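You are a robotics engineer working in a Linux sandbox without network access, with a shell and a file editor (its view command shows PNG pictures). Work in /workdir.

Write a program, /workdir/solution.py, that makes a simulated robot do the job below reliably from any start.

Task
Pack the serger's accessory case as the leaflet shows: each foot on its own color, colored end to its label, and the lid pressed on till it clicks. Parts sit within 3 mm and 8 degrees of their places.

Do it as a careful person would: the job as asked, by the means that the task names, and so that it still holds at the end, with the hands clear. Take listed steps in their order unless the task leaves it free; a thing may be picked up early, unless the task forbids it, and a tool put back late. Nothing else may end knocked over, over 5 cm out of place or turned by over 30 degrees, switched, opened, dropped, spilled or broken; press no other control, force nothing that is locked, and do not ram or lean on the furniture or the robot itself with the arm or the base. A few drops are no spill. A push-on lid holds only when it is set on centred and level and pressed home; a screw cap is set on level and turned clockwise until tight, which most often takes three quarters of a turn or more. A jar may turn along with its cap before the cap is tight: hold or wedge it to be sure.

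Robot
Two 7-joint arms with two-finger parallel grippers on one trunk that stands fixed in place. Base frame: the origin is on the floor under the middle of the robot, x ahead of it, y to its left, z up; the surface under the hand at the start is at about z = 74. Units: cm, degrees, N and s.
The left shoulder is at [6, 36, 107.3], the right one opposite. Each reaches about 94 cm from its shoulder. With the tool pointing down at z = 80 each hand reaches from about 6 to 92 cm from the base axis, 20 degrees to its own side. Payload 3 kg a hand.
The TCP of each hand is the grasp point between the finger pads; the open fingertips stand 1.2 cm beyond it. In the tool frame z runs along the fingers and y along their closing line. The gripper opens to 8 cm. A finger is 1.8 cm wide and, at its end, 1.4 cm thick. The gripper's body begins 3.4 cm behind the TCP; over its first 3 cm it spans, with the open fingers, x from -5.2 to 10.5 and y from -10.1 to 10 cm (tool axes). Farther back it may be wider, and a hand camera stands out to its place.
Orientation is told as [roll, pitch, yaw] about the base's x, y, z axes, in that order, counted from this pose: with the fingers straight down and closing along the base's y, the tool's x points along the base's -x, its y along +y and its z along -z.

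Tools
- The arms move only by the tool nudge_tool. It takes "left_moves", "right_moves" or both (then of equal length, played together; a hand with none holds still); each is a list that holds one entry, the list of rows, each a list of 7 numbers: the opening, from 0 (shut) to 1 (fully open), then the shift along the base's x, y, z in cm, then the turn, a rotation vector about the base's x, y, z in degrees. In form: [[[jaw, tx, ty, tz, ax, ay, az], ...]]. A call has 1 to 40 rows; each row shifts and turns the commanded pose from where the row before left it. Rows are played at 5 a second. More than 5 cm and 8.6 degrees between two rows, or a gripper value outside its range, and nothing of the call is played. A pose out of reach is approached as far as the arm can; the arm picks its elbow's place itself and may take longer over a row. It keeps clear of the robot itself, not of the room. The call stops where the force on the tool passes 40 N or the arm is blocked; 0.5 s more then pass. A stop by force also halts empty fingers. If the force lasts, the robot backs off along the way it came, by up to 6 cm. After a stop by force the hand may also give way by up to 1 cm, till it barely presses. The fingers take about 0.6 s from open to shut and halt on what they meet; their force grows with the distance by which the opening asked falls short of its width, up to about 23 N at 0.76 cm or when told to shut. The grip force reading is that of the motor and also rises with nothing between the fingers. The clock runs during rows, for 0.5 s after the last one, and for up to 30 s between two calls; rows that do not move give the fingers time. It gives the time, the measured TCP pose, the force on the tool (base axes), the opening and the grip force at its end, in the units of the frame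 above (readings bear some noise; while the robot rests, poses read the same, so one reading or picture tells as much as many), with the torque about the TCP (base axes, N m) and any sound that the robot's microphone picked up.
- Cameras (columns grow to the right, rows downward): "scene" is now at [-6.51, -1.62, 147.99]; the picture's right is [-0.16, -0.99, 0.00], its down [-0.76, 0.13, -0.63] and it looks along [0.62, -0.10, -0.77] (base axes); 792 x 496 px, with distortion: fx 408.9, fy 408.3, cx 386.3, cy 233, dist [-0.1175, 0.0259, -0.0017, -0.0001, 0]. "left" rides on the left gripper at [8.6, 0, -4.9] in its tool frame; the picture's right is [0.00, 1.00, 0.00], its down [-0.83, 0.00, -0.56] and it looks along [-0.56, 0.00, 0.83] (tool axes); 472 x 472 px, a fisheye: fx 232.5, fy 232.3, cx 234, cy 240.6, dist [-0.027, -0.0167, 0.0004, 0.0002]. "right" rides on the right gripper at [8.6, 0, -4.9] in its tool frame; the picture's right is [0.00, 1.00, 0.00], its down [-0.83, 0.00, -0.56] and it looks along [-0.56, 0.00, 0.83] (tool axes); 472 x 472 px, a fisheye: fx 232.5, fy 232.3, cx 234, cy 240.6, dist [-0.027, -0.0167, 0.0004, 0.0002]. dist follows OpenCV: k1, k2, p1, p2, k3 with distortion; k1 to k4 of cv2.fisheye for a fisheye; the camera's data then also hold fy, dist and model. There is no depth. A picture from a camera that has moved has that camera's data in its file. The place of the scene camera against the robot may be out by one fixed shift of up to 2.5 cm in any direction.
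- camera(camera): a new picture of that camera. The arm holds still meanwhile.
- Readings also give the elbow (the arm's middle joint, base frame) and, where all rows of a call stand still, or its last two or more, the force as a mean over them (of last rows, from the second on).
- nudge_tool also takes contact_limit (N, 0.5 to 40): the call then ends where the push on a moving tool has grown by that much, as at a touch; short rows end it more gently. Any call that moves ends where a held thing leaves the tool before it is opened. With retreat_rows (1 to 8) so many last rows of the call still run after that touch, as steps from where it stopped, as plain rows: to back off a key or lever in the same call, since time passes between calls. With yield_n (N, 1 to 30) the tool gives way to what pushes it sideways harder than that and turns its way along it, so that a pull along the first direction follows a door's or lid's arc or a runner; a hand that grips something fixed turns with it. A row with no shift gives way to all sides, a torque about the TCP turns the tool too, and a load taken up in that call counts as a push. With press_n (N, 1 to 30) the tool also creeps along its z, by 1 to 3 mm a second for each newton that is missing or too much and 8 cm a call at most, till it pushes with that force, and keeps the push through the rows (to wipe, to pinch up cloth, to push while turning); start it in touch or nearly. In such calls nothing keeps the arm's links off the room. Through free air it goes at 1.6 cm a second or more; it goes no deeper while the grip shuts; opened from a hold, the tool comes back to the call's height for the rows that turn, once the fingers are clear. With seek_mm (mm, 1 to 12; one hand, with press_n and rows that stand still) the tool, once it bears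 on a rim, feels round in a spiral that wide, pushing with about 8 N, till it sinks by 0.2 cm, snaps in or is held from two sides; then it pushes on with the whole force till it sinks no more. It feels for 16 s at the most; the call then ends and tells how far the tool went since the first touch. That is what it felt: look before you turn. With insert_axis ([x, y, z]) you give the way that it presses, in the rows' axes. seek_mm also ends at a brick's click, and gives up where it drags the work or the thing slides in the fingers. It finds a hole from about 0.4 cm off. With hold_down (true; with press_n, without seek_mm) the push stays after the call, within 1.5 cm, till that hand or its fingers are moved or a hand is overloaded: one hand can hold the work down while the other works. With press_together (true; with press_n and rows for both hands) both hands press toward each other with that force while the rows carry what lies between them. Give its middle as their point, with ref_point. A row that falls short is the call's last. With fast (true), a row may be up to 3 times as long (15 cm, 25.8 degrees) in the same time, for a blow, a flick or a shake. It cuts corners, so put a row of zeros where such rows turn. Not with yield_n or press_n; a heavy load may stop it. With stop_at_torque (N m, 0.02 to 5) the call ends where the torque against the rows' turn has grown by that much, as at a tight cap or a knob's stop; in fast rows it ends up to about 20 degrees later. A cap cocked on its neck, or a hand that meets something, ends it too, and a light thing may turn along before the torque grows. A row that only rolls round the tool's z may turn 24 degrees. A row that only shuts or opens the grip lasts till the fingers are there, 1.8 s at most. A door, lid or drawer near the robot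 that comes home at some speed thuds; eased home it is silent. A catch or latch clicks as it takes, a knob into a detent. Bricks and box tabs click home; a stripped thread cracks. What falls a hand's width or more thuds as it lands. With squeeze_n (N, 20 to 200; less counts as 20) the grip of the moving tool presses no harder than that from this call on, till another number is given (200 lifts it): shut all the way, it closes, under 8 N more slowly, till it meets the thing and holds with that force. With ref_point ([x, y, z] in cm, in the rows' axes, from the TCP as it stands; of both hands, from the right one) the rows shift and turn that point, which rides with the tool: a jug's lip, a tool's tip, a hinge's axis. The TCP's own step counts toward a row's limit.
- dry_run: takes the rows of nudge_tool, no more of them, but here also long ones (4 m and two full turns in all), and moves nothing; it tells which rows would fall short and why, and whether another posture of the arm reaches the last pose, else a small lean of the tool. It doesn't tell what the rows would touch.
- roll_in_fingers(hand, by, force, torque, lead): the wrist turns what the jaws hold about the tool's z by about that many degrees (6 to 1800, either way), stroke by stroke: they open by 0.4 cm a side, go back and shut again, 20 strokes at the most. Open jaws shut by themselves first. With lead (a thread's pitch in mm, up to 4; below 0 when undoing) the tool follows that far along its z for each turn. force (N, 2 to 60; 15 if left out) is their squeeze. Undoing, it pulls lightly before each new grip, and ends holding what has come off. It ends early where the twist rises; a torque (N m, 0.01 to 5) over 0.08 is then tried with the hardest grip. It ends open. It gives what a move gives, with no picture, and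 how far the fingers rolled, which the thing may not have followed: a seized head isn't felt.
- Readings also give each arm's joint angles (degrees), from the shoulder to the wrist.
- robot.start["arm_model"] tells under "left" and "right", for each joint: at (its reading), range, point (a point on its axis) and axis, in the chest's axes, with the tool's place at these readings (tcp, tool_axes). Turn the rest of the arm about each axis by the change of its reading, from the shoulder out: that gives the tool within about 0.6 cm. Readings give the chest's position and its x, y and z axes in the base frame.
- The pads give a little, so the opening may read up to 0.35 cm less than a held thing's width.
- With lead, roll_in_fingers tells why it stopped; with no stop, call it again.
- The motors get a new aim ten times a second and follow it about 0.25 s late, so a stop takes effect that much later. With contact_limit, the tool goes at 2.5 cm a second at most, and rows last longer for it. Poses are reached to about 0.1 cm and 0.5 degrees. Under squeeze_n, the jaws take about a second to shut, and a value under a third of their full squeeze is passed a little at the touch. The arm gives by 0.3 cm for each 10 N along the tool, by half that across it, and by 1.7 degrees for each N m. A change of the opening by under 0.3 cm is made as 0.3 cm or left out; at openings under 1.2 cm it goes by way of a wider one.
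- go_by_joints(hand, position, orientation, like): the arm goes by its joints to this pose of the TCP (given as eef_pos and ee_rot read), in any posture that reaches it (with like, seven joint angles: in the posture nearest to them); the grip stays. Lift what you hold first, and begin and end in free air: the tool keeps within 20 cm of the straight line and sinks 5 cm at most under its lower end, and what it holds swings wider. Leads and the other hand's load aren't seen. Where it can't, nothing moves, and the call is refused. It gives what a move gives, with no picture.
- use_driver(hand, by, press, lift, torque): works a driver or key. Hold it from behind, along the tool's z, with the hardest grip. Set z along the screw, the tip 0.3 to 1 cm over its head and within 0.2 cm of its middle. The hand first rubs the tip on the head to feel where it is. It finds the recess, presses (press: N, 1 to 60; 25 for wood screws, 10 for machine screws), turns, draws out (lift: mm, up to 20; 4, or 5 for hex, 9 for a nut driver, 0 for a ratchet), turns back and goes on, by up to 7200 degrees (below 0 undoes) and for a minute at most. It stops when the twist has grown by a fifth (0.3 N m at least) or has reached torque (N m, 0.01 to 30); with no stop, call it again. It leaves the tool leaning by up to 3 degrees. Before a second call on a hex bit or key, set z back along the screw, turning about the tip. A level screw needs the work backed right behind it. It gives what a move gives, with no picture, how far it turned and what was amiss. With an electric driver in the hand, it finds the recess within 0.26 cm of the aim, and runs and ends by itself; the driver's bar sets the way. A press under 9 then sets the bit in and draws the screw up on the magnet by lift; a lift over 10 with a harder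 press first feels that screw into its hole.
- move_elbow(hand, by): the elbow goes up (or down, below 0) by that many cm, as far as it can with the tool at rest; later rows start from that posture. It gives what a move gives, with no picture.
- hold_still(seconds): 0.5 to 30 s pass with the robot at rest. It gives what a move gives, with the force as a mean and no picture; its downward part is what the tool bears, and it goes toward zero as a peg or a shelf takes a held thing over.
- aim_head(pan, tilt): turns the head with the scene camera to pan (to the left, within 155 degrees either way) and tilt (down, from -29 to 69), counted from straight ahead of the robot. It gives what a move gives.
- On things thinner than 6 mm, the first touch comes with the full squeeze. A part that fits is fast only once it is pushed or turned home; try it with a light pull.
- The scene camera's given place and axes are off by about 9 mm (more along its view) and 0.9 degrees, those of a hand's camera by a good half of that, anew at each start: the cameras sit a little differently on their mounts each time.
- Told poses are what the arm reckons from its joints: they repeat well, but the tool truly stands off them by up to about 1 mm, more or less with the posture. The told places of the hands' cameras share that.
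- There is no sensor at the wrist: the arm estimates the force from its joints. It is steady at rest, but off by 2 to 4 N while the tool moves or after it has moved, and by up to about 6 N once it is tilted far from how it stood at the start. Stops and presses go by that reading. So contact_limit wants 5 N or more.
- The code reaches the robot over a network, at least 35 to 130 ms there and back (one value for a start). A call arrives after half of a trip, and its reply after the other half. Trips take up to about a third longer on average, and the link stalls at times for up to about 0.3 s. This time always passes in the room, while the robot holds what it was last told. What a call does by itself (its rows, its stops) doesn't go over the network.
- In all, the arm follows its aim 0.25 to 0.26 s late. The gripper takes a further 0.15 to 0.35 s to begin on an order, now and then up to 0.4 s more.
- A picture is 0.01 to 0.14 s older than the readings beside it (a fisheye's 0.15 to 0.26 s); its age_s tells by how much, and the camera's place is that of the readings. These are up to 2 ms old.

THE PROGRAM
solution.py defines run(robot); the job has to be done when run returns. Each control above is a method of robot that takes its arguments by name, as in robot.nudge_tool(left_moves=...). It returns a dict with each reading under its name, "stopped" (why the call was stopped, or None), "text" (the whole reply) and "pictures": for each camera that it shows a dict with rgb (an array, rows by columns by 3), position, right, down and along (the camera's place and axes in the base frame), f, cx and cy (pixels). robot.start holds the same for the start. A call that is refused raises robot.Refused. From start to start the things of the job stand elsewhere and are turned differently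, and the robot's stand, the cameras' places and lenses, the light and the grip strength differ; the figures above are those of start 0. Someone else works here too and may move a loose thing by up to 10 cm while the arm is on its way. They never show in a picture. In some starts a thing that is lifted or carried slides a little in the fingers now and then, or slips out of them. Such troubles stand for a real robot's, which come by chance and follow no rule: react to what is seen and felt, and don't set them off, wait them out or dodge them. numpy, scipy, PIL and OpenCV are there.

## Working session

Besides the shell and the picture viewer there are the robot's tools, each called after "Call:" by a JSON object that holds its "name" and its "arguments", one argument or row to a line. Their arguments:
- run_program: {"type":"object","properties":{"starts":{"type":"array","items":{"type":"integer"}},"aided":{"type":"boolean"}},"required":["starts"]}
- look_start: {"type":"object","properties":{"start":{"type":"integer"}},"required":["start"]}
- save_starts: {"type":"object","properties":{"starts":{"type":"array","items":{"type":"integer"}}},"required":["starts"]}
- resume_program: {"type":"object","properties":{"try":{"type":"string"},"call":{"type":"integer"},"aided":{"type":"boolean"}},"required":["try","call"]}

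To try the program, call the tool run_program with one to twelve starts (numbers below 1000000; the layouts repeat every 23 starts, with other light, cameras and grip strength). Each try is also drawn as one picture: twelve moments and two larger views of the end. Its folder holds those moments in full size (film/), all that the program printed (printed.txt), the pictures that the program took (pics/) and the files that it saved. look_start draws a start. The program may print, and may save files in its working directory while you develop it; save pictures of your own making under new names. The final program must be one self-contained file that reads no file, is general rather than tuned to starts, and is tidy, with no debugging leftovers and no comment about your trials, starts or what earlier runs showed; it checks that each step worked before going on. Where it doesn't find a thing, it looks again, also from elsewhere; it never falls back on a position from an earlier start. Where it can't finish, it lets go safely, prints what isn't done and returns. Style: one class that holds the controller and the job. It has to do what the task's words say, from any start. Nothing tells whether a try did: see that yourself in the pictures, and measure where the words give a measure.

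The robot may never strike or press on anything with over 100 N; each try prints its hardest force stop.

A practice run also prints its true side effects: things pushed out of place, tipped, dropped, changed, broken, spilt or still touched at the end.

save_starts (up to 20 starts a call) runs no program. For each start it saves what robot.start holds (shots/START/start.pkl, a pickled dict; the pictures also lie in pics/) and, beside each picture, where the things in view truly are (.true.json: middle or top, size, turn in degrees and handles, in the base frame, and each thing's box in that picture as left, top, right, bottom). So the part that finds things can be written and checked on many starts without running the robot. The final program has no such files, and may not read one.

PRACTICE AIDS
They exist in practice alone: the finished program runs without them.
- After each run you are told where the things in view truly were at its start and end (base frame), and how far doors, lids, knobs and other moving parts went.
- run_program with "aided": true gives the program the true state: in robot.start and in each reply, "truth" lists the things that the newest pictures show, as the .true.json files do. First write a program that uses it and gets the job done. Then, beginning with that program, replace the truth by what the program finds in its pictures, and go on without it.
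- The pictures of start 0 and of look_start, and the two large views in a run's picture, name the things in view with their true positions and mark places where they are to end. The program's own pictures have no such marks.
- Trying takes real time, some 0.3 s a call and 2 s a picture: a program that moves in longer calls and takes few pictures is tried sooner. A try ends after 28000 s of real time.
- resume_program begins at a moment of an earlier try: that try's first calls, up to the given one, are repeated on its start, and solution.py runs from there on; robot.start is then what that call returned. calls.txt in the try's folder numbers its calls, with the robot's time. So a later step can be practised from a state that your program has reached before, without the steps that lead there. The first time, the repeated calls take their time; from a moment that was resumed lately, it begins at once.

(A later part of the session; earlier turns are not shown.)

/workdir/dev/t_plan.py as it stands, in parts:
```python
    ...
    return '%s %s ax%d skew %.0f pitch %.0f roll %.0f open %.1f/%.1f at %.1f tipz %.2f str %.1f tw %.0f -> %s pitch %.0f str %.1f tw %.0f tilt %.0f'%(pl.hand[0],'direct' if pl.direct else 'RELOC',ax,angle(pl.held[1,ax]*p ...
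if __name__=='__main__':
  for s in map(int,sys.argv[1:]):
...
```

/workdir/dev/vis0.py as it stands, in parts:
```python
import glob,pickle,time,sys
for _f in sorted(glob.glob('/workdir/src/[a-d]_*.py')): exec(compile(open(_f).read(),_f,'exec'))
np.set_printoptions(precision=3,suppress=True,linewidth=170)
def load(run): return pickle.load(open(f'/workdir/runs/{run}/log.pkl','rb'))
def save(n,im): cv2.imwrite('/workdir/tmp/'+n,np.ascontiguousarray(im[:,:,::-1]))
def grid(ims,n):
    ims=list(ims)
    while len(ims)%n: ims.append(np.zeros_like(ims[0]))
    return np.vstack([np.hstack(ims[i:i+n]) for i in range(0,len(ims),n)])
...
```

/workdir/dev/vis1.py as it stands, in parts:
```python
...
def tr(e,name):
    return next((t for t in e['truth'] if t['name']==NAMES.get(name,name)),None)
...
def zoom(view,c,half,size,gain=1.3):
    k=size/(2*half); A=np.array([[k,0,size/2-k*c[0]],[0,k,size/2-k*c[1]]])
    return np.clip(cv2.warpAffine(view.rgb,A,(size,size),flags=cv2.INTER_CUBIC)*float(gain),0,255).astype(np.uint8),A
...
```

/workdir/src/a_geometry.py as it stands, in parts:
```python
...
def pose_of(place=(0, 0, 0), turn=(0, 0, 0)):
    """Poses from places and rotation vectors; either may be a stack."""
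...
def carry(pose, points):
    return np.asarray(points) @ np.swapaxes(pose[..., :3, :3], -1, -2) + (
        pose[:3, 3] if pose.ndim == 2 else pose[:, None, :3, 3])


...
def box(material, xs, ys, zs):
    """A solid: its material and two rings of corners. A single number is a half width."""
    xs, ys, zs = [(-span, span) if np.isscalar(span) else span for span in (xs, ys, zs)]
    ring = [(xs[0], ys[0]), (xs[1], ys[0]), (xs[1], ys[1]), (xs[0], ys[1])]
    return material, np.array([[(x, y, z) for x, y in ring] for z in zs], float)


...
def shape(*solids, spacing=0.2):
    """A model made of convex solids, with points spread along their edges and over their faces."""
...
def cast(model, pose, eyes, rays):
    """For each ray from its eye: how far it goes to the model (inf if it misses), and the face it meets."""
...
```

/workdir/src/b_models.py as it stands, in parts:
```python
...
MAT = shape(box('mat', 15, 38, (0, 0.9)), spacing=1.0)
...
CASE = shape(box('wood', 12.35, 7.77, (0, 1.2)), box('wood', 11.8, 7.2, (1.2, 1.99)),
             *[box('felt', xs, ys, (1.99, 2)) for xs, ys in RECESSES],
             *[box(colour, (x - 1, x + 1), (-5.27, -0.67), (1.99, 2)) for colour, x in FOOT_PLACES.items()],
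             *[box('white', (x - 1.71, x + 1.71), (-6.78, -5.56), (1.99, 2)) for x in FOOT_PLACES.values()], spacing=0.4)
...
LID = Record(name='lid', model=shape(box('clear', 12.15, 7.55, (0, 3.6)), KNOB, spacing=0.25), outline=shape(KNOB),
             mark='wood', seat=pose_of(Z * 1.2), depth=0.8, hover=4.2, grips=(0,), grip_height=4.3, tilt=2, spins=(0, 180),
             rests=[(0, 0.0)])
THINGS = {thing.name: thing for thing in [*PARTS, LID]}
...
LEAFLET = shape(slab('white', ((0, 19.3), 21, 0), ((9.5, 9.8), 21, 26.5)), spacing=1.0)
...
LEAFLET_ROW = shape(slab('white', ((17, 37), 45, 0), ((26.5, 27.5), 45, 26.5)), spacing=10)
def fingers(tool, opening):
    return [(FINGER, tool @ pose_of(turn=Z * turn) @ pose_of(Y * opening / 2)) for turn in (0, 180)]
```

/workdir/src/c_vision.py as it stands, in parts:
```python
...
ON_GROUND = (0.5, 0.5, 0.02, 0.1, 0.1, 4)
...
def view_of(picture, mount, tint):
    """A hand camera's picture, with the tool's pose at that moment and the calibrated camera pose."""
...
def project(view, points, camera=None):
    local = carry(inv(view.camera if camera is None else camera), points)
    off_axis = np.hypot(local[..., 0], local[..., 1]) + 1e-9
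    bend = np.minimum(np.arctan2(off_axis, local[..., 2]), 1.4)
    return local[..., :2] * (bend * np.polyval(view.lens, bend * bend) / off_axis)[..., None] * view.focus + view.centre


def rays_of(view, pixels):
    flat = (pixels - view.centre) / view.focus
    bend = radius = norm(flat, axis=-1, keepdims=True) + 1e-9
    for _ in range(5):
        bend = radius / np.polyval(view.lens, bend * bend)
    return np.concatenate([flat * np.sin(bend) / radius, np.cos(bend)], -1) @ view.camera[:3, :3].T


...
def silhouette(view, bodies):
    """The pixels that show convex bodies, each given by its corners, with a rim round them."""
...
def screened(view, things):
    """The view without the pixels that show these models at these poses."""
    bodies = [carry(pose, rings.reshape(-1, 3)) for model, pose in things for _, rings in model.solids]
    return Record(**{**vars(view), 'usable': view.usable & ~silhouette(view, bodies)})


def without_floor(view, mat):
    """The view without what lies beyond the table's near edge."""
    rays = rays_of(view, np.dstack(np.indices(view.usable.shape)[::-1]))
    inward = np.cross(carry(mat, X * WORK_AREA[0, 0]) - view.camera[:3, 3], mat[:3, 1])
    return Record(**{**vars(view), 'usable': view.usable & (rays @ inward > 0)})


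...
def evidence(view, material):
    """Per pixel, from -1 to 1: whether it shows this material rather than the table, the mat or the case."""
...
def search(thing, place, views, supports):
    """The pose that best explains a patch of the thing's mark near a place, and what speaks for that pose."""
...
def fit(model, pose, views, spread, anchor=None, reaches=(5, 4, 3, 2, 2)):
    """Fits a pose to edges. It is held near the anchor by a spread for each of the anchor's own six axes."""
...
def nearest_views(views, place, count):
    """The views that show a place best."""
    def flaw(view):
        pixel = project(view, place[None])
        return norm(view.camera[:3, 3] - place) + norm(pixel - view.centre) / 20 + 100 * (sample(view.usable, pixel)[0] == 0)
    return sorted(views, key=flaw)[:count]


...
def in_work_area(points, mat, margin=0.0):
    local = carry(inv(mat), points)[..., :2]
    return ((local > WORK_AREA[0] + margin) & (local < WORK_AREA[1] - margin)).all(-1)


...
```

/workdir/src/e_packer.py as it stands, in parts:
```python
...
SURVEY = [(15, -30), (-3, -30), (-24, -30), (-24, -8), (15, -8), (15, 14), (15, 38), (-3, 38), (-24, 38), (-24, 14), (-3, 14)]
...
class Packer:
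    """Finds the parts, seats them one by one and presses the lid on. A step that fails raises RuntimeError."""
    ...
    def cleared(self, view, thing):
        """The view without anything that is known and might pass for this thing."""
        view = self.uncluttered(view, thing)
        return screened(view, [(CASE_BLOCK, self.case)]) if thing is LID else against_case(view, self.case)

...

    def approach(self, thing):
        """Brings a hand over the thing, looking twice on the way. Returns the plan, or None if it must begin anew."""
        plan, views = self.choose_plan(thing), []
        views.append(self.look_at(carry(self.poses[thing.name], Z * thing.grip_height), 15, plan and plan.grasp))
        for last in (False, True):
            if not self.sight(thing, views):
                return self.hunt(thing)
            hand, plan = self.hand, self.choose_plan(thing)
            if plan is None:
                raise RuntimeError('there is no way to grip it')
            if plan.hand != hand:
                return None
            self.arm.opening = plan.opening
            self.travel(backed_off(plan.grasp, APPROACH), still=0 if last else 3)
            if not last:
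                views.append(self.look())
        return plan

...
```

Call:
{"name": "run_program", "arguments": {
  "starts": [1,4,9,10,13,22,7,11],
  "aided": true
}}

```text
start 1: the program ran to its end; ended at 2030 s after 999 calls; force stops 0; side effects: none; picture: runs/017_start1/film.png
truly, at the start (base frame, cm): accessory case middle [61.2, -10.7, 75.9], turned 101.0 degrees; blind hem foot middle [36.7, 13.2, 74.7], turned -46.0 degrees; elastic foot middle [78.6, 30.5, 75.2], turned -43.0 degrees; piping foot middle [82.6, 8.2, 74.9], turned -154.0 degrees; beading foot middle [62.9, 21.2, 75.7], turned 53.0 degrees; ruffle foot middle [50.1, 6.2, 75.4], turned 56.0 degrees; cording foot middle [56.4, 6.0, 75.7], turned -105.0 degrees; oil bottle middle [65.4, 14.4, 75.7], turned -8.0 degrees; needle case middle [75.5, 1.1, 75.6], turned -95.0 degrees; thimble middle [75.4, 19.2, 76.0], turned 93.0 degrees; looper brush middle [77.9, -10.8, 75.6], turned -95.0 degrees; needle inserter middle [80.0, 19.7, 75.6], turned -67.0 degrees; accessory case lid middle [66.2, -35.5, 77.7], turned 0.0 degrees; accessory board middle [66.0, -9.0, 74.4], turned -90.0 degrees; accessory case leaflet middle [93.9, -18.5, 87.3], turned -92.0 degrees
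truly, at the end (base frame, cm): accessory case middle [61.3, -10.7, 75.9], turned 101.0 degrees; blind hem foot middle [65.9, -19.4, 77.1], turned 101.0 degrees; elastic foot middle [65.3, -15.7, 77.1], turned 101.0 degrees; piping foot middle [64.3, -12.1, 77.4], turned 101.0 degrees; beading foot middle [63.8, -8.4, 77.4], turned 101.0 degrees; ruffle foot middle [62.9, -4.6, 77.4], turned 101.0 degrees; cording foot middle [62.4, -0.9, 77.2], turned 101.0 degrees; oil bottle middle [60.8, -18.1, 77.2], turned 101.0 degrees; needle case middle [59.1, -9.3, 77.1], turned -79.0 degrees; thimble middle [57.9, -2.6, 77.5], turned 134.0 degrees; looper brush middle [57.1, -17.2, 77.1], turned 101.0 degrees; needle inserter middle [55.0, -6.2, 77.6], turned 101.0 degrees; accessory case lid middle [66.2, -35.5, 77.7], turned 0.0 degrees; teal t-shirt middle [64.7, -62.1, 76.8], its own corners (two of the hem, then the upper outer ends) [[58.4, -60.3, 74.2], [61.3, -69.0, 74.2], [64.3, -71.7, 74.1], [60.3, -53.8, 74.1]], the middle of its top edge [74.7, -64.2, 74.2], 20% lying open
Not done: piping foot, ruffle foot, beading foot, needle inserter, lid (last trouble: it is not to be seen).
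END time 2030 calls 999 pictures 368 cpu 835 troubles 27 piping foot: it is not to be seen; ruffle foot: the case is not to be seen; ruffle foot: it is not to be seen; beading foot: it is not to be seen; needle inserter: the case is not to be seen; needle inserter: it is not to be seen

start 4: the program ran to its end; ended at 1381 s after 793 calls; force stops 1, the hardest at 40 N; side effects: none; picture: runs/017_start4/film.png
truly, at the start (base frame, cm): accessory case middle [70.9, -9.7, 75.9], turned -91.0 degrees; blind hem foot middle [85.1, 23.8, 75.6], turned -48.0 degrees; elastic foot middle [83.1, 32.5, 74.7], turned 156.0 degrees; piping foot middle [60.3, 28.4, 75.2], turned -159.0 degrees; beading foot middle [92.7, 24.2, 75.3], turned -112.0 degrees; ruffle foot middle [82.4, 14.5, 75.7], turned -152.0 degrees; cording foot middle [74.0, 16.2, 75.7], turned -32.0 degrees; oil bottle middle [58.8, 19.8, 75.2], turned -96.0 degrees; needle case middle [85.7, 0.2, 75.6], turned -96.0 degrees; thimble middle [61.7, 36.2, 75.1], turned 86.0 degrees; looper brush middle [83.9, -19.1, 75.6], turned 83.0 degrees; needle inserter middle [89.5, 12.5, 75.6], turned -131.0 degrees; accessory case lid middle [75.9, -38.7, 77.7], turned 25.0 degrees; accessory board middle [76.1, -9.7, 74.4], turned -91.0 degrees
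truly, at the end (base frame, cm): accessory case middle [70.8, -9.7, 75.9], turned -91.0 degrees; blind hem foot middle [67.8, -0.3, 77.1], turned -91.0 degrees; elastic foot middle [67.9, -4.0, 77.1], turned -90.0 degrees; piping foot middle [67.7, -7.8, 77.1], turned -91.0 degrees; beading foot middle [67.7, -11.7, 77.2], turned -91.0 degrees; ruffle foot middle [67.7, -15.4, 77.2], turned -91.0 degrees; cording foot middle [67.7, -19.1, 77.2], turned -91.0 degrees; oil bottle middle [72.7, -2.6, 77.2], turned -91.0 degrees; needle case middle [72.7, -11.6, 77.2], turned 89.0 degrees; thimble middle [72.5, -18.2, 77.5], turned 171.0 degrees; looper brush middle [76.2, -4.0, 77.1], turned -91.0 degrees; needle inserter middle [89.4, 12.5, 75.6], turned -131.0 degrees; accessory case lid middle [75.9, -38.8, 77.7], turned 25.0 degrees; teal t-shirt middle [74.7, -62.1, 76.8], its own corners (two of the hem, then the upper outer ends) [[68.4, -60.3, 74.2], [71.3, -69.0, 74.2], [74.3, -71.7, 74.1], [70.3, -53.8, 74.1]], the middle of its top edge [84.7, -64.2, 74.2], 20% lying open
Not done: needle case, needle inserter, lid (last trouble: it slipped from the fingers).
END time 1381 calls 793 pictures 212 cpu 269 troubles 20 piping foot: it slipped from the fingers; thimble: it slipped from the fingers; thimble: the fingers met something; needle case: it slipped from the fingers; needle case: it does not go into its place; needle inserter: the case is not to be seen; needle inserter: it is not to be seen; looper brush:

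start 9: the program ran to its end; ended at 1913 s after 1328 calls; force stops 0; side effects: none; picture: runs/017_start9/film.png
truly, at the start (base frame, cm): accessory case middle [61.0, -4.0, 75.9], turned -90.0 degrees; blind hem foot middle [56.6, 17.6, 75.6], turned -152.0 degrees; elastic foot middle [53.0, 40.3, 74.7], turned -156.0 degrees; piping foot middle [62.1, 29.0, 75.6], turned 55.0 degrees; beading foot middle [77.1, 29.8, 75.7], turned 84.0 degrees; ruffle foot middle [37.8, 25.9, 74.8], turned 61.0 degrees; cording foot middle [90.7, 15.3, 74.8], turned -119.0 degrees; oil bottle middle [71.9, 15.5, 75.7], turned -12.0 degrees; needle case middle [71.6, -3.9, 75.6], turned 97.0 degrees; thimble middle [83.4, 16.0, 74.8], turned -88.0 degrees; looper brush middle [46.8, 6.3, 74.7], turned 51.0 degrees; needle inserter middle [79.3, -9.9, 75.6], turned -147.0 degrees; accessory case lid middle [66.2, -30.5, 77.7], turned 0.0 degrees; accessory board middle [66.2, -4.0, 74.4], turned -90.0 degrees
truly, at the end (base frame, cm): accessory case middle [61.0, -3.9, 75.9], turned -90.0 degrees; blind hem foot middle [58.1, 5.6, 77.4], turned -89.0 degrees; elastic foot middle [58.0, 1.9, 77.1], turned -90.0 degrees; piping foot middle [58.0, -1.9, 77.1], turned -90.0 degrees; beading foot middle [58.0, -5.7, 77.4], turned -90.0 degrees; ruffle foot middle [58.0, -9.6, 77.2], turned -90.0 degrees; cording foot middle [90.7, 15.3, 74.8], turned -119.0 degrees; oil bottle middle [62.8, 3.2, 77.2], turned -90.0 degrees; needle case middle [62.9, -5.7, 77.1], turned 90.0 degrees; thimble middle [45.5, -11.9, 74.8], turned -86.0 degrees; looper brush middle [66.3, 1.8, 77.1], turned -89.0 degrees; needle inserter middle [66.3, -9.8, 77.1], turned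 -90.0 degrees; accessory case lid middle [66.2, -30.5, 77.7], turned 0.0 degrees; teal t-shirt middle [64.7, -57.1, 76.8], its own corners (two of the hem, then the upper outer ends) [[58.4, -55.3, 74.2], [61.3, -64.0, 74.2], [64.3, -66.7, 74.1], [60.3, -48.9, 74.1]], the middle of its top edge [74.7, -59.2, 74.2], 20% lying open
Not done: blind hem foot, cording foot, beading foot, thimble, lid (last trouble: the fingers met something).
END time 1913 calls 1328 pictures 303 cpu 724 troubles 24 blind hem foot: it is not to be seen; cording foot: there is no way to grip it; beading foot: it is not to be seen; thimble: it does not go into its place; needle inserter: it is not to be seen; looper brush: the grip missed; looper brush: the fingers met something

start 10: the program ran to its end; ended at 2043 s after 938 calls; force stops 0; side effects: none; picture: runs/017_start10/film.png
truly, at the start (base frame, cm): accessory case middle [66.0, -4.0, 75.9], turned -90.0 degrees; blind hem foot middle [73.9, 15.4, 75.6], turned 12.0 degrees; elastic foot middle [46.5, 22.0, 74.7], turned -170.0 degrees; piping foot middle [70.1, 27.7, 75.6], turned 174.0 degrees; beading foot middle [60.6, 21.7, 75.7], turned -62.0 degrees; ruffle foot middle [58.4, 11.6, 75.7], turned -91.0 degrees; cording foot middle [83.0, 33.5, 75.7], turned -74.0 degrees; oil bottle middle [68.6, 20.2, 75.7], turned 70.0 degrees; needle case middle [80.7, 6.0, 75.6], turned -95.0 degrees; thimble middle [41.0, 20.1, 75.1], turned -73.0 degrees; looper brush middle [79.3, -5.3, 75.6], turned -54.0 degrees; needle inserter middle [72.6, 37.8, 74.7], turned -174.0 degrees; accessory case lid middle [71.2, -30.5, 77.7], turned 0.0 degrees; accessory board middle [71.2, -4.0, 74.4], turned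 -90.0 degrees
truly, at the end (base frame, cm): accessory case middle [65.9, -4.0, 75.9], turned -89.0 degrees; blind hem foot middle [62.7, 5.5, 77.1], turned -89.0 degrees; elastic foot middle [62.8, 1.8, 77.3], turned -89.0 degrees; piping foot middle [62.9, -2.1, 77.1], turned -90.0 degrees; beading foot middle [62.7, -5.9, 77.4], turned -89.0 degrees; ruffle foot middle [58.4, 11.6, 75.7], turned -91.0 degrees; cording foot middle [63.0, -13.3, 77.5], turned -89.0 degrees; oil bottle middle [67.6, 3.1, 77.2], turned -89.0 degrees; needle case middle [67.7, -5.7, 77.1], turned 91.0 degrees; thimble middle [67.8, -12.5, 77.5], turned 112.0 degrees; looper brush middle [71.2, 1.8, 77.1], turned -89.0 degrees; needle inserter middle [71.3, -9.9, 77.1], turned -89.0 degrees; accessory case lid middle [71.2, -30.5, 77.7], turned 0.0 degrees; teal t-shirt middle [69.7, -57.1, 76.8], its own corners (two of the hem, then the upper outer ends) [[63.4, -55.3, 74.2], [66.3, -64.0, 74.2], [69.3, -66.7, 74.1], [65.3, -48.8, 74.1]], the middle of its top edge [79.7, -59.2, 74.2], 20% lying open
Not done: elastic foot, cording foot, ruffle foot, beading foot, lid (last trouble: it is not to be seen).
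END time 2043 calls 938 pictures 356 cpu 922 troubles 18 cording foot: it is not to be seen; ruffle foot: it is not to be seen; beading foot: it is not to be seen

start 13: the program ran to its end; ended at 1231 s after 687 calls; force stops 0; side effects: none; picture: runs/017_start13/film.png
truly, at the start (base frame, cm): accessory case middle [66.0, 1.0, 75.9], turned -90.0 degrees; blind hem foot middle [82.8, 18.8, 75.6], turned -138.0 degrees; elastic foot middle [63.9, 44.7, 74.7], turned -88.0 degrees; piping foot middle [77.5, 19.9, 75.6], turned -164.0 degrees; beading foot middle [54.3, 29.2, 74.9], turned 175.0 degrees; ruffle foot middle [80.3, 40.6, 75.3], turned -142.0 degrees; cording foot middle [68.9, 19.1, 75.7], turned 79.0 degrees; oil bottle middle [66.0, 31.2, 75.7], turned -130.0 degrees; needle case middle [80.7, 11.0, 75.6], turned -95.0 degrees; thimble middle [69.7, 37.2, 76.0], turned -101.0 degrees; looper brush middle [84.8, 8.6, 75.6], turned 100.0 degrees; needle inserter middle [81.0, 32.1, 75.6], turned 44.0 degrees; accessory case lid middle [65.3, -28.6, 77.7], turned -159.0 degrees; accessory board middle [71.2, 1.0, 74.4], turned -90.0 degrees; teal t-shirt middle [69.7, -52.1, 76.8], its own corners (two of the hem, then the upper outer ends) [[63.4, -50.3, 74.2], [66.3, -59.0, 74.2], [69.3, -61.7, 74.1], [65.3, -43.8, 74.1]], the middle of its top edge [79.7, -54.2, 74.2], 20% lying open
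truly, at the end (base frame, cm): accessory case middle [66.0, 1.1, 75.9], turned -90.0 degrees; blind hem foot middle [62.9, 10.5, 77.1], turned -90.0 degrees; elastic foot middle [63.1, 6.7, 77.1], turned -90.0 degrees; piping foot middle [63.0, 2.9, 77.1], turned -89.0 degrees; beading foot middle [63.0, -0.8, 77.2], turned -91.0 degrees; ruffle foot middle [63.0, -4.7, 77.2], turned -90.0 degrees; cording foot middle [63.1, -8.6, 77.5], turned -90.0 degrees; oil bottle middle [67.8, 8.2, 77.2], turned -90.0 degrees; needle case middle [67.8, -0.7, 77.1], turned -90.0 degrees; thimble middle [67.8, -7.4, 77.5], turned -6.0 degrees; looper brush middle [71.3, 6.7, 77.1], turned -90.0 degrees; needle inserter middle [71.4, -4.9, 77.4], turned -87.0 degrees; accessory case lid middle [65.3, -28.6, 77.7], turned -159.0 degrees; teal t-shirt middle [69.7, -52.1, 76.8], its own corners (two of the hem, then the upper outer ends) [[63.4, -50.3, 74.2], [66.3, -59.0, 74.2], [69.3, -61.7, 74.1], [65.3, -43.8, 74.1]], the middle of its top edge [79.7, -54.2, 74.2], 20% lying open
Not done: cording foot, needle inserter, lid (last trouble: it is not to be seen).
END time 1231 calls 687 pictures 219 cpu 382 troubles 11 cording foot: it is not to be seen; needle case: the fingers met something; needle inserter: it slipped from the fingers; needle inserter: the case is not to be seen; needle inserter: it is not to be seen

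start 22: the program ran to its end; ended at 1206 s after 672 calls; force stops 1, the hardest at 40 N; side effects: none; picture: runs/017_start22/film.png
truly, at the start (base frame, cm): accessory case middle [61.0, 6.0, 75.9], turned -90.0 degrees; blind hem foot middle [87.9, 28.7, 74.7], turned 135.0 degrees; elastic foot middle [44.7, 10.4, 74.7], turned -156.0 degrees; piping foot middle [67.2, 39.9, 75.6], turned -78.0 degrees; beading foot middle [49.9, 38.7, 75.3], turned -74.0 degrees; ruffle foot middle [76.1, 38.5, 75.7], turned 173.0 degrees; cording foot middle [79.8, 29.7, 75.7], turned -20.0 degrees; oil bottle middle [45.1, 32.7, 74.8], turned -161.0 degrees; needle case middle [75.7, 16.0, 75.6], turned -95.0 degrees; thimble middle [79.7, 0.6, 76.0], turned -41.0 degrees; looper brush middle [78.2, -7.2, 75.6], turned 51.0 degrees; needle inserter middle [62.4, 45.8, 75.2], turned 34.0 degrees; accessory case lid middle [52.1, -21.9, 77.5], turned 88.0 degrees; accessory board middle [66.2, 6.0, 74.4], turned -90.0 degrees
truly, at the end (base frame, cm): accessory case middle [61.0, 6.0, 75.9], turned -90.0 degrees; blind hem foot middle [58.1, 15.5, 77.1], turned -90.0 degrees; elastic foot middle [58.1, 11.7, 77.1], turned -91.0 degrees; piping foot middle [58.1, 7.8, 77.1], turned -90.0 degrees; beading foot middle [58.0, 4.1, 77.2], turned -90.0 degrees; ruffle foot middle [58.3, 0.3, 77.5], turned -90.0 degrees; cording foot middle [58.1, -3.5, 77.2], turned -90.0 degrees; oil bottle middle [62.8, 13.1, 77.2], turned -90.0 degrees; needle case middle [62.9, 4.1, 77.1], turned -90.0 degrees; thimble middle [62.8, -2.6, 77.5], turned -14.0 degrees; looper brush middle [66.4, 11.7, 77.1], turned -90.0 degrees; needle inserter middle [66.3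, 0.6, 77.6], turned -89.0 degrees; accessory case lid middle [52.1, -21.9, 77.5], turned 88.0 degrees; teal t-shirt middle [64.7, -47.1, 76.8], its own corners (two of the hem, then the upper outer ends) [[58.4, -45.3, 74.2], [61.3, -54.0, 74.2], [64.3, -56.7, 74.1], [60.3, -38.9, 74.1]], the middle of its top edge [74.7, -49.2, 74.2], 20% lying open
Not done: ruffle foot, needle inserter, lid (last trouble: it is not to be seen).
END time 1206 calls 672 pictures 233 cpu 371 troubles 15 ruffle foot: it is not to be seen; needle inserter: the case is not to be seen; needle inserter: it is not to be seen

start 7: the program ran to its end; ended at 1660 s after 892 calls; force stops 0; side effects: none; picture: runs/017_start7/film.png
truly, at the start (base frame, cm): accessory case middle [66.0, -4.0, 75.9], turned -90.0 degrees; blind hem foot middle [81.5, 33.0, 75.6], turned 111.0 degrees; elastic foot middle [55.8, 24.8, 75.5], turned -54.0 degrees; piping foot middle [50.5, -1.5, 74.7], turned 31.0 degrees; beading foot middle [68.8, 34.1, 75.7], turned -2.0 degrees; ruffle foot middle [61.1, 35.3, 75.3], turned 112.0 degrees; cording foot middle [69.7, 26.1, 75.7], turned -41.0 degrees; oil bottle middle [72.9, 18.4, 75.7], turned -105.0 degrees; needle case middle [78.5, 6.1, 75.6], turned 135.0 degrees; thimble middle [44.2, 4.2, 75.1], turned 145.0 degrees; looper brush middle [81.3, -10.1, 75.6], turned -139.0 degrees; needle inserter middle [63.2, 17.3, 75.6], turned -73.0 degrees; accessory case lid middle [71.2, -28.2, 77.7], turned 14.0 degrees; accessory board middle [71.2, -4.0, 74.4], turned -90.0 degrees
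truly, at the end (base frame, cm): accessory case middle [66.0, -4.0, 75.9], turned -90.0 degrees; blind hem foot middle [62.6, 5.4, 77.4], turned -90.0 degrees; elastic foot middle [63.0, 1.6, 77.1], turned -91.0 degrees; piping foot middle [63.0, -2.1, 77.1], turned -90.0 degrees; beading foot middle [62.7, -5.9, 77.4], turned -90.0 degrees; ruffle foot middle [63.0, -9.8, 77.2], turned -90.0 degrees; cording foot middle [63.0, -13.6, 77.2], turned -90.0 degrees; oil bottle middle [67.8, 3.1, 77.2], turned -90.0 degrees; needle case middle [67.8, -5.9, 77.1], turned 90.0 degrees; thimble middle [67.9, -12.6, 77.5], turned 125.0 degrees; looper brush middle [71.3, 1.7, 77.1], turned -90.0 degrees; needle inserter middle [62.1, 18.2, 75.6], turned -68.0 degrees; accessory case lid middle [71.2, -28.2, 77.7], turned 14.0 degrees; teal t-shirt middle [69.7, -57.1, 76.8], its own corners (two of the hem, then the upper outer ends) [[63.4, -55.3, 74.2], [66.3, -64.0, 74.2], [69.3, -66.7, 74.1], [65.3, -48.8, 74.1]], the middle of its top edge [79.7, -59.2, 74.2], 20% lying open
Not done: elastic foot, blind hem foot, beading foot, needle inserter, lid (last trouble: it is not to be seen).
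END time 1660 calls 892 pictures 301 cpu 561 troubles 20 elastic foot: the fingers met something; blind hem foot: it is not to be seen; beading foot: it is not to be seen; needle inserter: it is not to be seen; needle inserter: the case is not to be seen

start 11: the program ran to its end; ended at 1806 s after 893 calls; force stops 1, the hardest at 41 N; side effects: none; picture: runs/017_start11/film.png
truly, at the start (base frame, cm): accessory case middle [61.0, -4.0, 75.9], turned -90.0 degrees; blind hem foot middle [58.7, 20.0, 75.6], turned 167.0 degrees; elastic foot middle [68.2, 16.1, 75.6], turned 28.0 degrees; piping foot middle [66.0, 24.6, 75.6], turned 82.0 degrees; beading foot middle [77.6, 21.8, 75.7], turned -57.0 degrees; ruffle foot middle [53.3, 28.8, 75.7], turned -136.0 degrees; cording foot middle [77.3, 33.0, 75.7], turned 152.0 degrees; oil bottle middle [43.0, 27.2, 74.8], turned -122.0 degrees; needle case middle [75.7, 6.0, 75.6], turned -95.0 degrees; thimble middle [80.2, 13.3, 76.0], turned 159.0 degrees; looper brush middle [78.6, -12.5, 75.6], turned 125.0 degrees; needle inserter middle [58.4, 40.7, 74.7], turned -9.0 degrees; accessory case lid middle [58.0, -32.1, 77.7], turned 108.0 degrees; accessory board middle [66.2, -4.0, 74.4], turned -90.0 degrees; accessory case leaflet middle [94.2, -8.7, 87.3], turned -89.0 degrees
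truly, at the end (base frame, cm): accessory case middle [61.0, -4.0, 75.9], turned -90.0 degrees; blind hem foot middle [57.6, 5.5, 77.4], turned -90.0 degrees; elastic foot middle [56.4, 3.4, 77.8], turned 92.0 degrees; piping foot middle [58.1, -2.2, 77.1], turned -90.0 degrees; beading foot middle [58.0, -5.9, 77.2], turned -90.0 degrees; ruffle foot middle [53.3, 28.8, 75.7], turned -136.0 degrees; cording foot middle [58.0, -13.5, 77.2], turned -90.0 degrees; oil bottle middle [62.9, 3.1, 77.2], turned -91.0 degrees; needle case middle [62.8, -5.8, 77.1], turned -91.0 degrees; thimble middle [62.9, -12.5, 77.5], turned -160.0 degrees; looper brush middle [66.3, 1.7, 77.1], turned -90.0 degrees; needle inserter middle [66.3, -10.0, 77.4], turned -93.0 degrees; accessory case lid middle [58.0, -32.1, 77.7], turned 108.0 degrees; teal t-shirt middle [64.7, -57.1, 76.8], its own corners (two of the hem, then the upper outer ends) [[58.4, -55.3, 74.2], [61.3, -64.0, 74.2], [64.3, -66.7, 74.1], [60.3, -48.9, 74.1]], the middle of its top edge [74.7, -59.2, 74.2], 20% lying open
Not done: elastic foot, blind hem foot, ruffle foot, needle inserter, lid (last trouble: the grip missed).
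END time 1806 calls 893 pictures 311 cpu 672 troubles 16 blind hem foot: it is not to be seen; ruffle foot: it is not to be seen; needle inserter: the case is not to be seen; needle inserter: it is not to be seen; looper brush: the grip missed
```

```bash
cd /workdir
for s in 4 22 11; do echo "== $s"; grep -B4 -A2 "passed its limit" runs/017_start$s/trace.txt | cut -c1-200; done; echo; grep -h "  ! " runs/017_start*/trace.txt | grep -v "passed its limit" | cut -c13-110 | sed 's/row [0-9]*//' | sort | uniq -c
```

```text
== 4
  81   168s l pick width 1.74/1.78 (0.0s)
  83   173s l measure_load held change [ 0.    0.04  0.    0.    0.01 -0.  ] err [ 0.08  0.08 -0.08] dyaw 0.9 tilt 0.1/0; goal [-0.08 -0.05 -0.01  0.44]; case err [0.   0.05 0.  ] dyaw -0.7 tilt 0.0/0
     BAD (-0.25, -0.05)
  85   176s l press to 0.20: z 0.50 F 6.4 (0.0s)
      ! 86 stopped in row 6 (left hand): the force on the tool passed its limit at 40 N (the readings are from after the stop); the commanded pose is now the measured one None []
  86   178s l press to -0.60: z -0.01 F 9.2 (0.0s)
  87   180s l press to -0.06: z -0.01 F 1.8 (0.0s)
== 22
  69   136s l pick width 1.74/1.78 (0.0s)
  71   140s l measure_load held change [-0.   -0.04  0.   -0.    0.    0.01] err [ 0.02 -0.15 -0.09] dyaw 0.5 tilt 0.3/0; goal [ 0.08  0.04  0.09 -0.07]; case err [ 0.08 -0.02  0.  ] dyaw 0.4 tilt 0.0
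  73   143s l press to 0.20: z 0.16 F -0.4 (0.0s)
  74   145s l press to -0.60: z -0.00 F 13.8 (0.0s)
      ! 75 stopped in row 5 (left hand): the force on the tool passed its limit at 40 N (the readings are from after the stop); the commanded pose is now the measured one None []
  75   147s l press to -0.05: z 0.04 F -1.6 (0.0s)
     truly piping foot True [-0.03 -0.1  -0.01] 0
== 11
  98   187s l pick width 1.73/1.78 (0.0s)
 100   193s l measure_load held change [ 0.   -0.05 -0.    0.    0.    0.01] err [ 0.07 -0.14  0.02] dyaw -0.9 tilt 0.2/0; goal [-0.16  0.11  0.07  0.11]; case err [ 0.17 -0.    0.  ] dyaw -0.8 tilt 0
     BAD (0.45, 0)
 102   196s l press to 0.20: z 0.49 F 5.5 (0.0s)
      ! 103 stopped in row 6 (left hand): the force on the tool passed its limit at 41 N (the readings are from after the stop); the commanded pose is now the measured one None []
 103   198s l press to -0.60: z 0.27 F 20.9 (0.0s)
 104   200s l press to 0.22: z 0.27 F 0.9 (0.0s)

      1  stopped in  (left hand): the force on the tool changed by as much as was asked; the commande
      1  stopped in  (right hand): the force on the tool changed by as much as was asked; the command
     19 stopped in  (left hand): the force on the tool changed by as much as was asked; the commanded
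      1 stopped in  (left hand): the held thing left the tool; the commanded pose is now the measured
      5 stopped in  (right hand): the force on the tool changed by as much as was asked; the commande
      2 stopped in  (right hand): the held thing left the tool; the commanded pose is now the measur
      1 stopped in  (right hand): the held thing left the tool; the commanded pose is now the measure
      1 topped in  (left hand): the force on the tool changed by as much as was asked; the commanded 
      1 topped in  (left hand): the held thing left the tool; the commanded pose is now the measured 
```

```bash
cd /workdir; grep -h -B3 -A3 "slipped" runs/017_start4/trace.txt runs/017_start13/trace.txt | grep -v "choose_plan\|^--$" | cut -c1-150 | head -40; echo; grep -H measure_load runs/017_start*/trace.txt | python3 -c "
import sys,re
for l in sys.stdin:
    m=re.search(r'start(\d+)/trace.txt: *(\d+).*err \[(.*?)\] dyaw (\S+) tilt (\S+)/(\d+); goal',l)
    if not m: print(l[:100]); continue
    e=[float(x) for x in m[3].split()]
    if max(map(abs,e))>0.3 or int(m[6])>1: print(m[1],m[2],e,m[4],m[5],m[6])
"
```

```text
  64   142s l note piping foot w 3.5 at [60.4 28.2 74.6] err [0.05 0.07 0.09] dyaw -3.9 tilt 11.2/22 (0.0s)
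      ! 69 stopped in row 2 (left hand): the held thing left the tool; the commanded pose is now the measured one None []
  69   152s l TROUBLE in pick: it slipped from the fingers
-- piping foot failures 1
  73   155s l note piping foot w 2.5 at [58.8 29.4 74. ] err [-0.04  0.01  0.  ] dyaw 0.8 tilt 0.0/0 (0.0s)
 258   445s r pick width 1.64/1.90 (0.0s)
      ! 259 stopped in row 10 (right hand): the held thing left the tool; the commanded pose is now the measured one None []
 259   447s r TROUBLE in travel: it slipped from the fingers
-- thimble failures 1
 262   450s r note thimble w 3.2 at [ 71.6 -17.3  76.9] err [-0.04 -0.09  0.  ] dyaw 0.0 tilt 0.0/0 (0.0s)
 366   611s r pick width 5.80/5.70 (0.0s)
      ! 367 stopped in row 24 (right hand): the held thing left the tool; the commanded pose is now the measured one None []
 367   617s r TROUBLE in travel: it slipped from the fingers
-- needle case failures 1
 370   622s r note needle case w 8.1 at [54.8  1.7 74. ] err [ 0.13  0.1  -0.08] dyaw 1.4 tilt 0.0/90 (0.0s)
 764  1336s r pick width 1.12/1.18 (0.0s)
      ! 765 stopped in row 7 (right hand): the held thing left the tool; the commanded pose is now the measured one None []
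 765  1338s r TROUBLE in travel: it slipped from the fingers
-- looper brush failures 1
 768  1341s r note looper brush w 9.4 at [53.9  3.6 74. ] err [ 0.14 -0.1  -0.07] dyaw -1.1 tilt 0.0/0 (0.0s)
 520   942s l pick width 1.12/1.20 (0.0s)
      ! 521 stopped in row 6 (left hand): the held thing left the tool; the commanded pose is now the measured one None []
 521   944s l TROUBLE in travel: it slipped from the fingers
-- needle inserter failures 1
 524   946s l sight needle inserter NOT THERE (0.5s)

10 832 [0.39, 0.02, -0.07] 0.0 0.3 0
13 539 [-0.01, 0.06, -0.01] 0.1 0.1 180
4 380 [0.07, 0.12, -0.12] -0.4 0.2 90
4 418 [-0.27, 0.07, -0.11] -0.4 0.3 90
4 470 [0.06, 0.09, -0.14] 0.3 0.1 90
7 139 [0.74, -0.05, -1.41] -0.1 0.2 0
7 177 [0.76, 0.0, -1.43] 0.3 0.1 1
7 215 [0.81, 0.0, -1.29] 1.1 0.4 1
7 253 [0.73, 0.02, -1.29] 0.3 0.3 0
9 910 [-0.07, -0.19, 0.25] 0.0 0.3 97
9 952 [0.71, -0.01, 0.2] 0.0 0.1 97
9 994 [-0.4, -0.1, 0.24] 0.0 0.4 97
9 1033 [-0.08, 0.1, 0.22] 0.0 0.1 97
```

```bash
cd /workdir; cat >> dev/vis1.py <<'EOF'
def packer(e):
    p=Packer.__new__(Packer); p.case,p.mat,p.leaflet,p.poses,p.packed=e['case'],e['mat'],e['leaflet'],dict(e['poses']),list(e['packed']); return p
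def fullview(e):
    v=view_of(e['picture'],e['mount'],e['tint']); v.rgb=e['picture']['rgb']
    return screened(v if e['mat'] is None else without_floor(v,e['mat']),fingers(v.tool,e['width']))
def grey(ev): return np.dstack([np.clip(ev*127+128,0,255)]*3).astype(np.uint8)
def label(im,t): cv2.putText(im,t,(3,14),0,.45,(255,255,0),1,cv2.LINE_AA); return im
def surveys(L):
    out=[];cur=[]
    for i,e in enumerate(L):
        if 'survey' in e['where'][:1]: cur.append(i)
        if len(cur)==len(SURVEY) or (cur and 'survey' not in e['where'][:1]): out.append(cur); cur=[]
    return out
EOF
sed -i 's#src/\[a-d\]_#src/[a-e]_#' dev/vis0.py
grep -h "note ruffle" runs/017_start1[01]/trace.txt | cut -c1-120 | sed -n '1,2p;9,10p'; grep -h "note needle ins" runs/017_start[479]/trace.txt | cut -c1-130 | awk 'NR<22' | sed -n '1,2p;8,21p'
cat > tmp/l1.py <<'EOF'
exec(open('/workdir/dev/vis1.py').read())
ims=[]
for run,name in [('017_start10','ruffle foot'),('017_start11','ruffle foot'),('017_start4','needle inserter'),('017_start9','needle inserter')]:
    L=load(run); idx=surveys(L)[0]; thing=THINGS[name]
    t=next(tr(L[i],name) for i in idx if tr(L[i],name)); c3=np.array(t['centre'])
    p=packer(L[idx[-1]+1]); vs=[fullview(L[i]) for i in idx]
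    for v in nearest_views(vs,c3,2):
        c=project(v,c3[None])[0]; im,A=zoom(v,c,45,240,1.8); ims.append(im)
        w=p.cleared(v,thing); ims.append(cv2.warpAffine(grey(evidence(w,thing.mark)),A,(240,240)))
save('a.png',grid(ims,8))
EOF
python3 tmp/l1.py
```

```text
  57    93s r note ruffle foot w 5.0 at [58.4 11.5 74.9] err [-0.05 -0.09 -0.05] dyaw -0.3 tilt 0.0/0 (0.0s)
 134   238s r note ruffle foot None (0.0s)
 426   875s l note ruffle foot w 0.7 at [57.  11.6 75. ] err [1.35 0.09 0.08] dyaw 178.7 tilt 3.1/0 (0.0s)
 451   940s r note ruffle foot w 0.6 at [57.  11.6 75.1] err [1.27 0.28 0.19] dyaw 169.9 tilt 5.9/0 (0.0s)
  57    99s r note needle inserter w -5.9 at [89.6 12.6 74.9] err [-0.17 -0.   -0.02] dyaw -0.0 tilt 0.0/0 (0.0s)
 547   885s r note needle inserter w -5.7 at [89.6 12.6 74.9] err [-0.23  0.03 -0.02] dyaw -0.1 tilt 0.0/0 (0.0s)
 709  1218s r note needle inserter w -6.3 at [89.5 12.6 74.9] err [-0.17  0.04 -0.01] dyaw 0.2 tilt 0.0/0 (0.0s)
  57    92s r note needle inserter w -5.2 at [63.4 17.5 74.9] err [-0.1   0.22  0.01] dyaw -0.7 tilt 0.0/0 (0.0s)
 296   472s r note needle inserter w -2.7 at [62.1 18.3 74.9] err [-0.03  0.15 -0.01] dyaw 0.7 tilt 0.0/0 (0.0s)
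 321   542s l note needle inserter w -4.0 at [ 79.  -11.9  76.1] err [26.92 20.95  0.47] dyaw -31.3 tilt 90.0/0 (0.0s)
 346   607s r note needle inserter w -5.2 at [62.2 18.3 74.9] err [-0.03  0.23  0.01] dyaw -0.3 tilt 0.0/0 (0.0s)
 476   837s r note needle inserter w -2.7 at [62.7 18.4 74.9] err [-0.05  0.76 -0.02] dyaw -12.2 tilt 0.0/0 (0.0s)
 501   900s l note needle inserter w -5.2 at [62.2 18.3 74.9] err [-0.02  0.23  0.02] dyaw -0.5 tilt 0.0/0 (0.0s)
 526   962s r note needle inserter w -4.5 at [62.2 18.3 74.9] err [-0.02  0.24  0.01] dyaw -0.5 tilt 0.0/0 (0.0s)
 551  1024s l note needle inserter w -4.1 at [ 79.  -11.6  76.1] err [26.77 20.75  0.49] dyaw -31.0 tilt 90.0/0 (0.0s)
 576  1082s r note needle inserter w -7.5 at [61.3 17.9 76.1] err [-0.2   0.01  0.47] dyaw 166.4 tilt 90.0/0 (0.0s)
 710  1305s r note needle inserter w -2.7 at [61.7 15.9 78.3] err [-2.25 -0.05  2.7 ] dyaw 164.9 tilt 90.0/0 (0.0s)
 735  1351s l note needle inserter w -6.7 at [62.3 14.7 76.1] err [-3.52 -0.33  0.49] dyaw 166.7 tilt 90.0/0 (0.0s)
 760  1403s r note needle inserter w -4.0 at [ 79.  -11.6  76.1] err [27.39 19.93  0.47] dyaw -29.4 tilt 90.0/0 (0.0s)
 787  1456s l note needle inserter w -6.9 at [62.  16.2 76.1] err [-1.98 -0.37  0.48] dyaw 166.1 tilt 90.0/0 (0.0s)
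```

View /workdir/tmp/a.png

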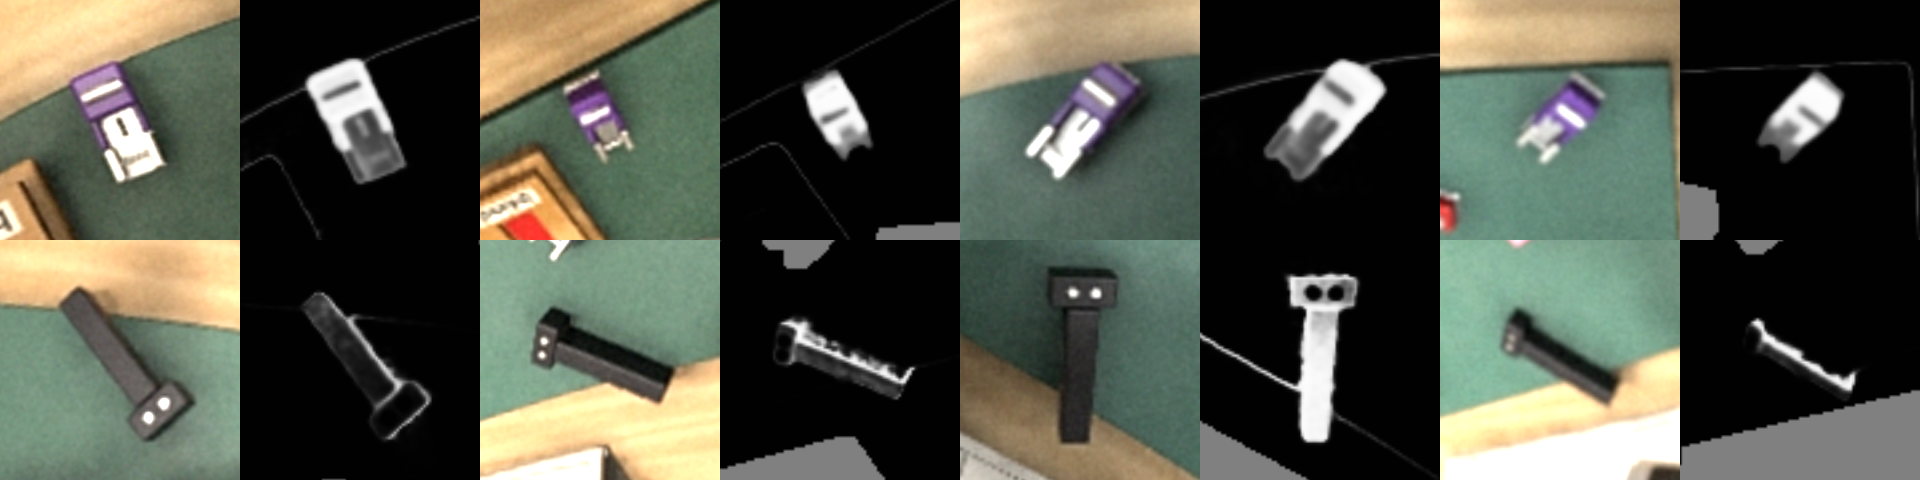

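```bash
cd /workdir; cat > dev/labels.py <<'EOF'
"""label maps for logged pictures -> tmp/labels_RUN.pkl : list of (look index, label image, names)"""
exec(open('/workdir/dev/vis1.py').read())
from multiprocessing import Pool
CL=['none','table','mat','wood','felt','white','steel','black','cream','brass','pink','red','orange','yellow','green','blue','purple','knob','vmat','vtable','label','fred','forange','fyellow','fgreen','fblue','fpurple']
def true_pose(thing,t):
    mid=(thing.model.low*(1,1,0)+thing.model.high)/2
    return pose_of(np.array(t['centre'])-mid*Z,Z*(t['yaw']+(90 if 'foot' in thing.name else 0)))@pose_of(-mid*(1,1,0))
def paint(lab,depth,v,rays,model,pose,names):
    m=silhouette(v,[carry(pose,model.corners)])>0
    if not m.any(): return
    d,f=cast(model,pose,v.camera[:3,3],rays[m]); ids=np.array([CL.index(names(x)) for x in model.materials])[model.owner[f]]
    near=d<depth[m]; l=lab[m]; l[near]=ids[near]; lab[m]=l; depth[m]=np.minimum(d,depth[m])
def one(e):
    v=fullview(e); rays=rays_of(v,np.dstack(np.indices(v.usable.shape)[::-1])); eye=v.camera[:3,3]
    g=eye+rays*((74-eye[2])/np.minimum(rays[...,2:],-1e-3)); loc=carry(inv(e['mat']),g)
    lab=np.where(in_work_area(g,e['mat'],2)&(loc[...,1]>-40),1,0).astype(np.uint8); depth=np.full(lab.shape,1e3)
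    paint(lab,depth,v,rays,MAT,e['mat'],lambda x:'mat')
    t=tr(e,'case')
    if t:
        P=fit(CASE,pose_of((*t['centre'][:2],74.9),Z*t['yaw']),[v],ON_GROUND)
        paint(lab,depth,v,rays,CASE,P,lambda x:{'white':'label','wood':'wood','felt':'felt'}.get(x,'f'+x))
    for th in THINGS.values():
        t=tr(e,th.name)
        if not t: continue
        P=true_pose(th,t)
        if t['tilt']>1 or norm(P[:3,3]-eye)>40:
            lab[silhouette(v,[np.array(t['centre'])+box('',*[th.model.high[:2].max()]*2,3)[1].reshape(-1,3)])>0]=0; continue
        P=fit(th.outline,P,[v],(.15,.15,.02,.1,.1,1),reaches=(4,3,2))
        if th is LID:
            top=cast(shape(box('x',11,6.4,(3.5,3.6)),spacing=5),P,eye,rays.reshape(-1,3))[0].reshape(lab.shape)<1e3
            inner=top&(cast(shape(box('x',11,6.4,(0,.1)),spacing=5),P,eye,rays.reshape(-1,3))[0].reshape(lab.shape)<1e3)
            new=np.where(lab==2,CL.index('vmat'),np.where(lab==1,CL.index('vtable'),0))
            lab[silhouette(v,[carry(P,th.model.corners)])>0]=0; lab[inner]=new[inner]
            paint(lab,depth,v,rays,th.outline,P,lambda x:'knob')
        else: paint(lab,depth,v,rays,th.model,P,lambda x:x)
    lf=e['leaflet']
    lab[silhouette(v,[carry(e['mat'],LEAFLET_ROW.corners) if lf is None else carry(lf,LEAFLET.corners*(1,1.05,1.05)-X)])>0]=0
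    lab[v.usable==0]=0
    k=np.ones((3,3),np.uint8); lab[cv2.erode(lab,k)!=cv2.dilate(lab,k)]=0
    return lab
def do(run):
    L=load(run); first=surveys(L)[0]; out=[]
    L=[dict(e) for e in L]
    for i in first: L[i]['leaflet']=L[first[-1]+1]['leaflet']; L[i]['mat']=L[first[-1]+1]['mat']
    app=[i for i,e in enumerate(L) if e['where'][0] in('approach','hunt') and e['held'] is None][:40]
    for i in first+app:
        try: out.append((i,one(L[i])))
        except Exception as x: print(run,i,x)
    pickle.dump([(L[i],lab) for i,lab in out],open(f'/workdir/tmp/labels_{run}.pkl','wb')); return len(out)
if __name__=='__main__':
    with Pool(2) as p: print(p.map(do,sys.argv[1:]))
EOF
export OMP_NUM_THREADS=1 OPENBLAS_NUM_THREADS=1; time python3 dev/labels.py 011_start0 011_start2 $(ls runs | grep ^017)
```

```text
[51, 51, 51, 51, 51, 51, 46, 51, 51, 51]
real	1m29.535s
user	2m14.675s
sys	0m10.427s
```

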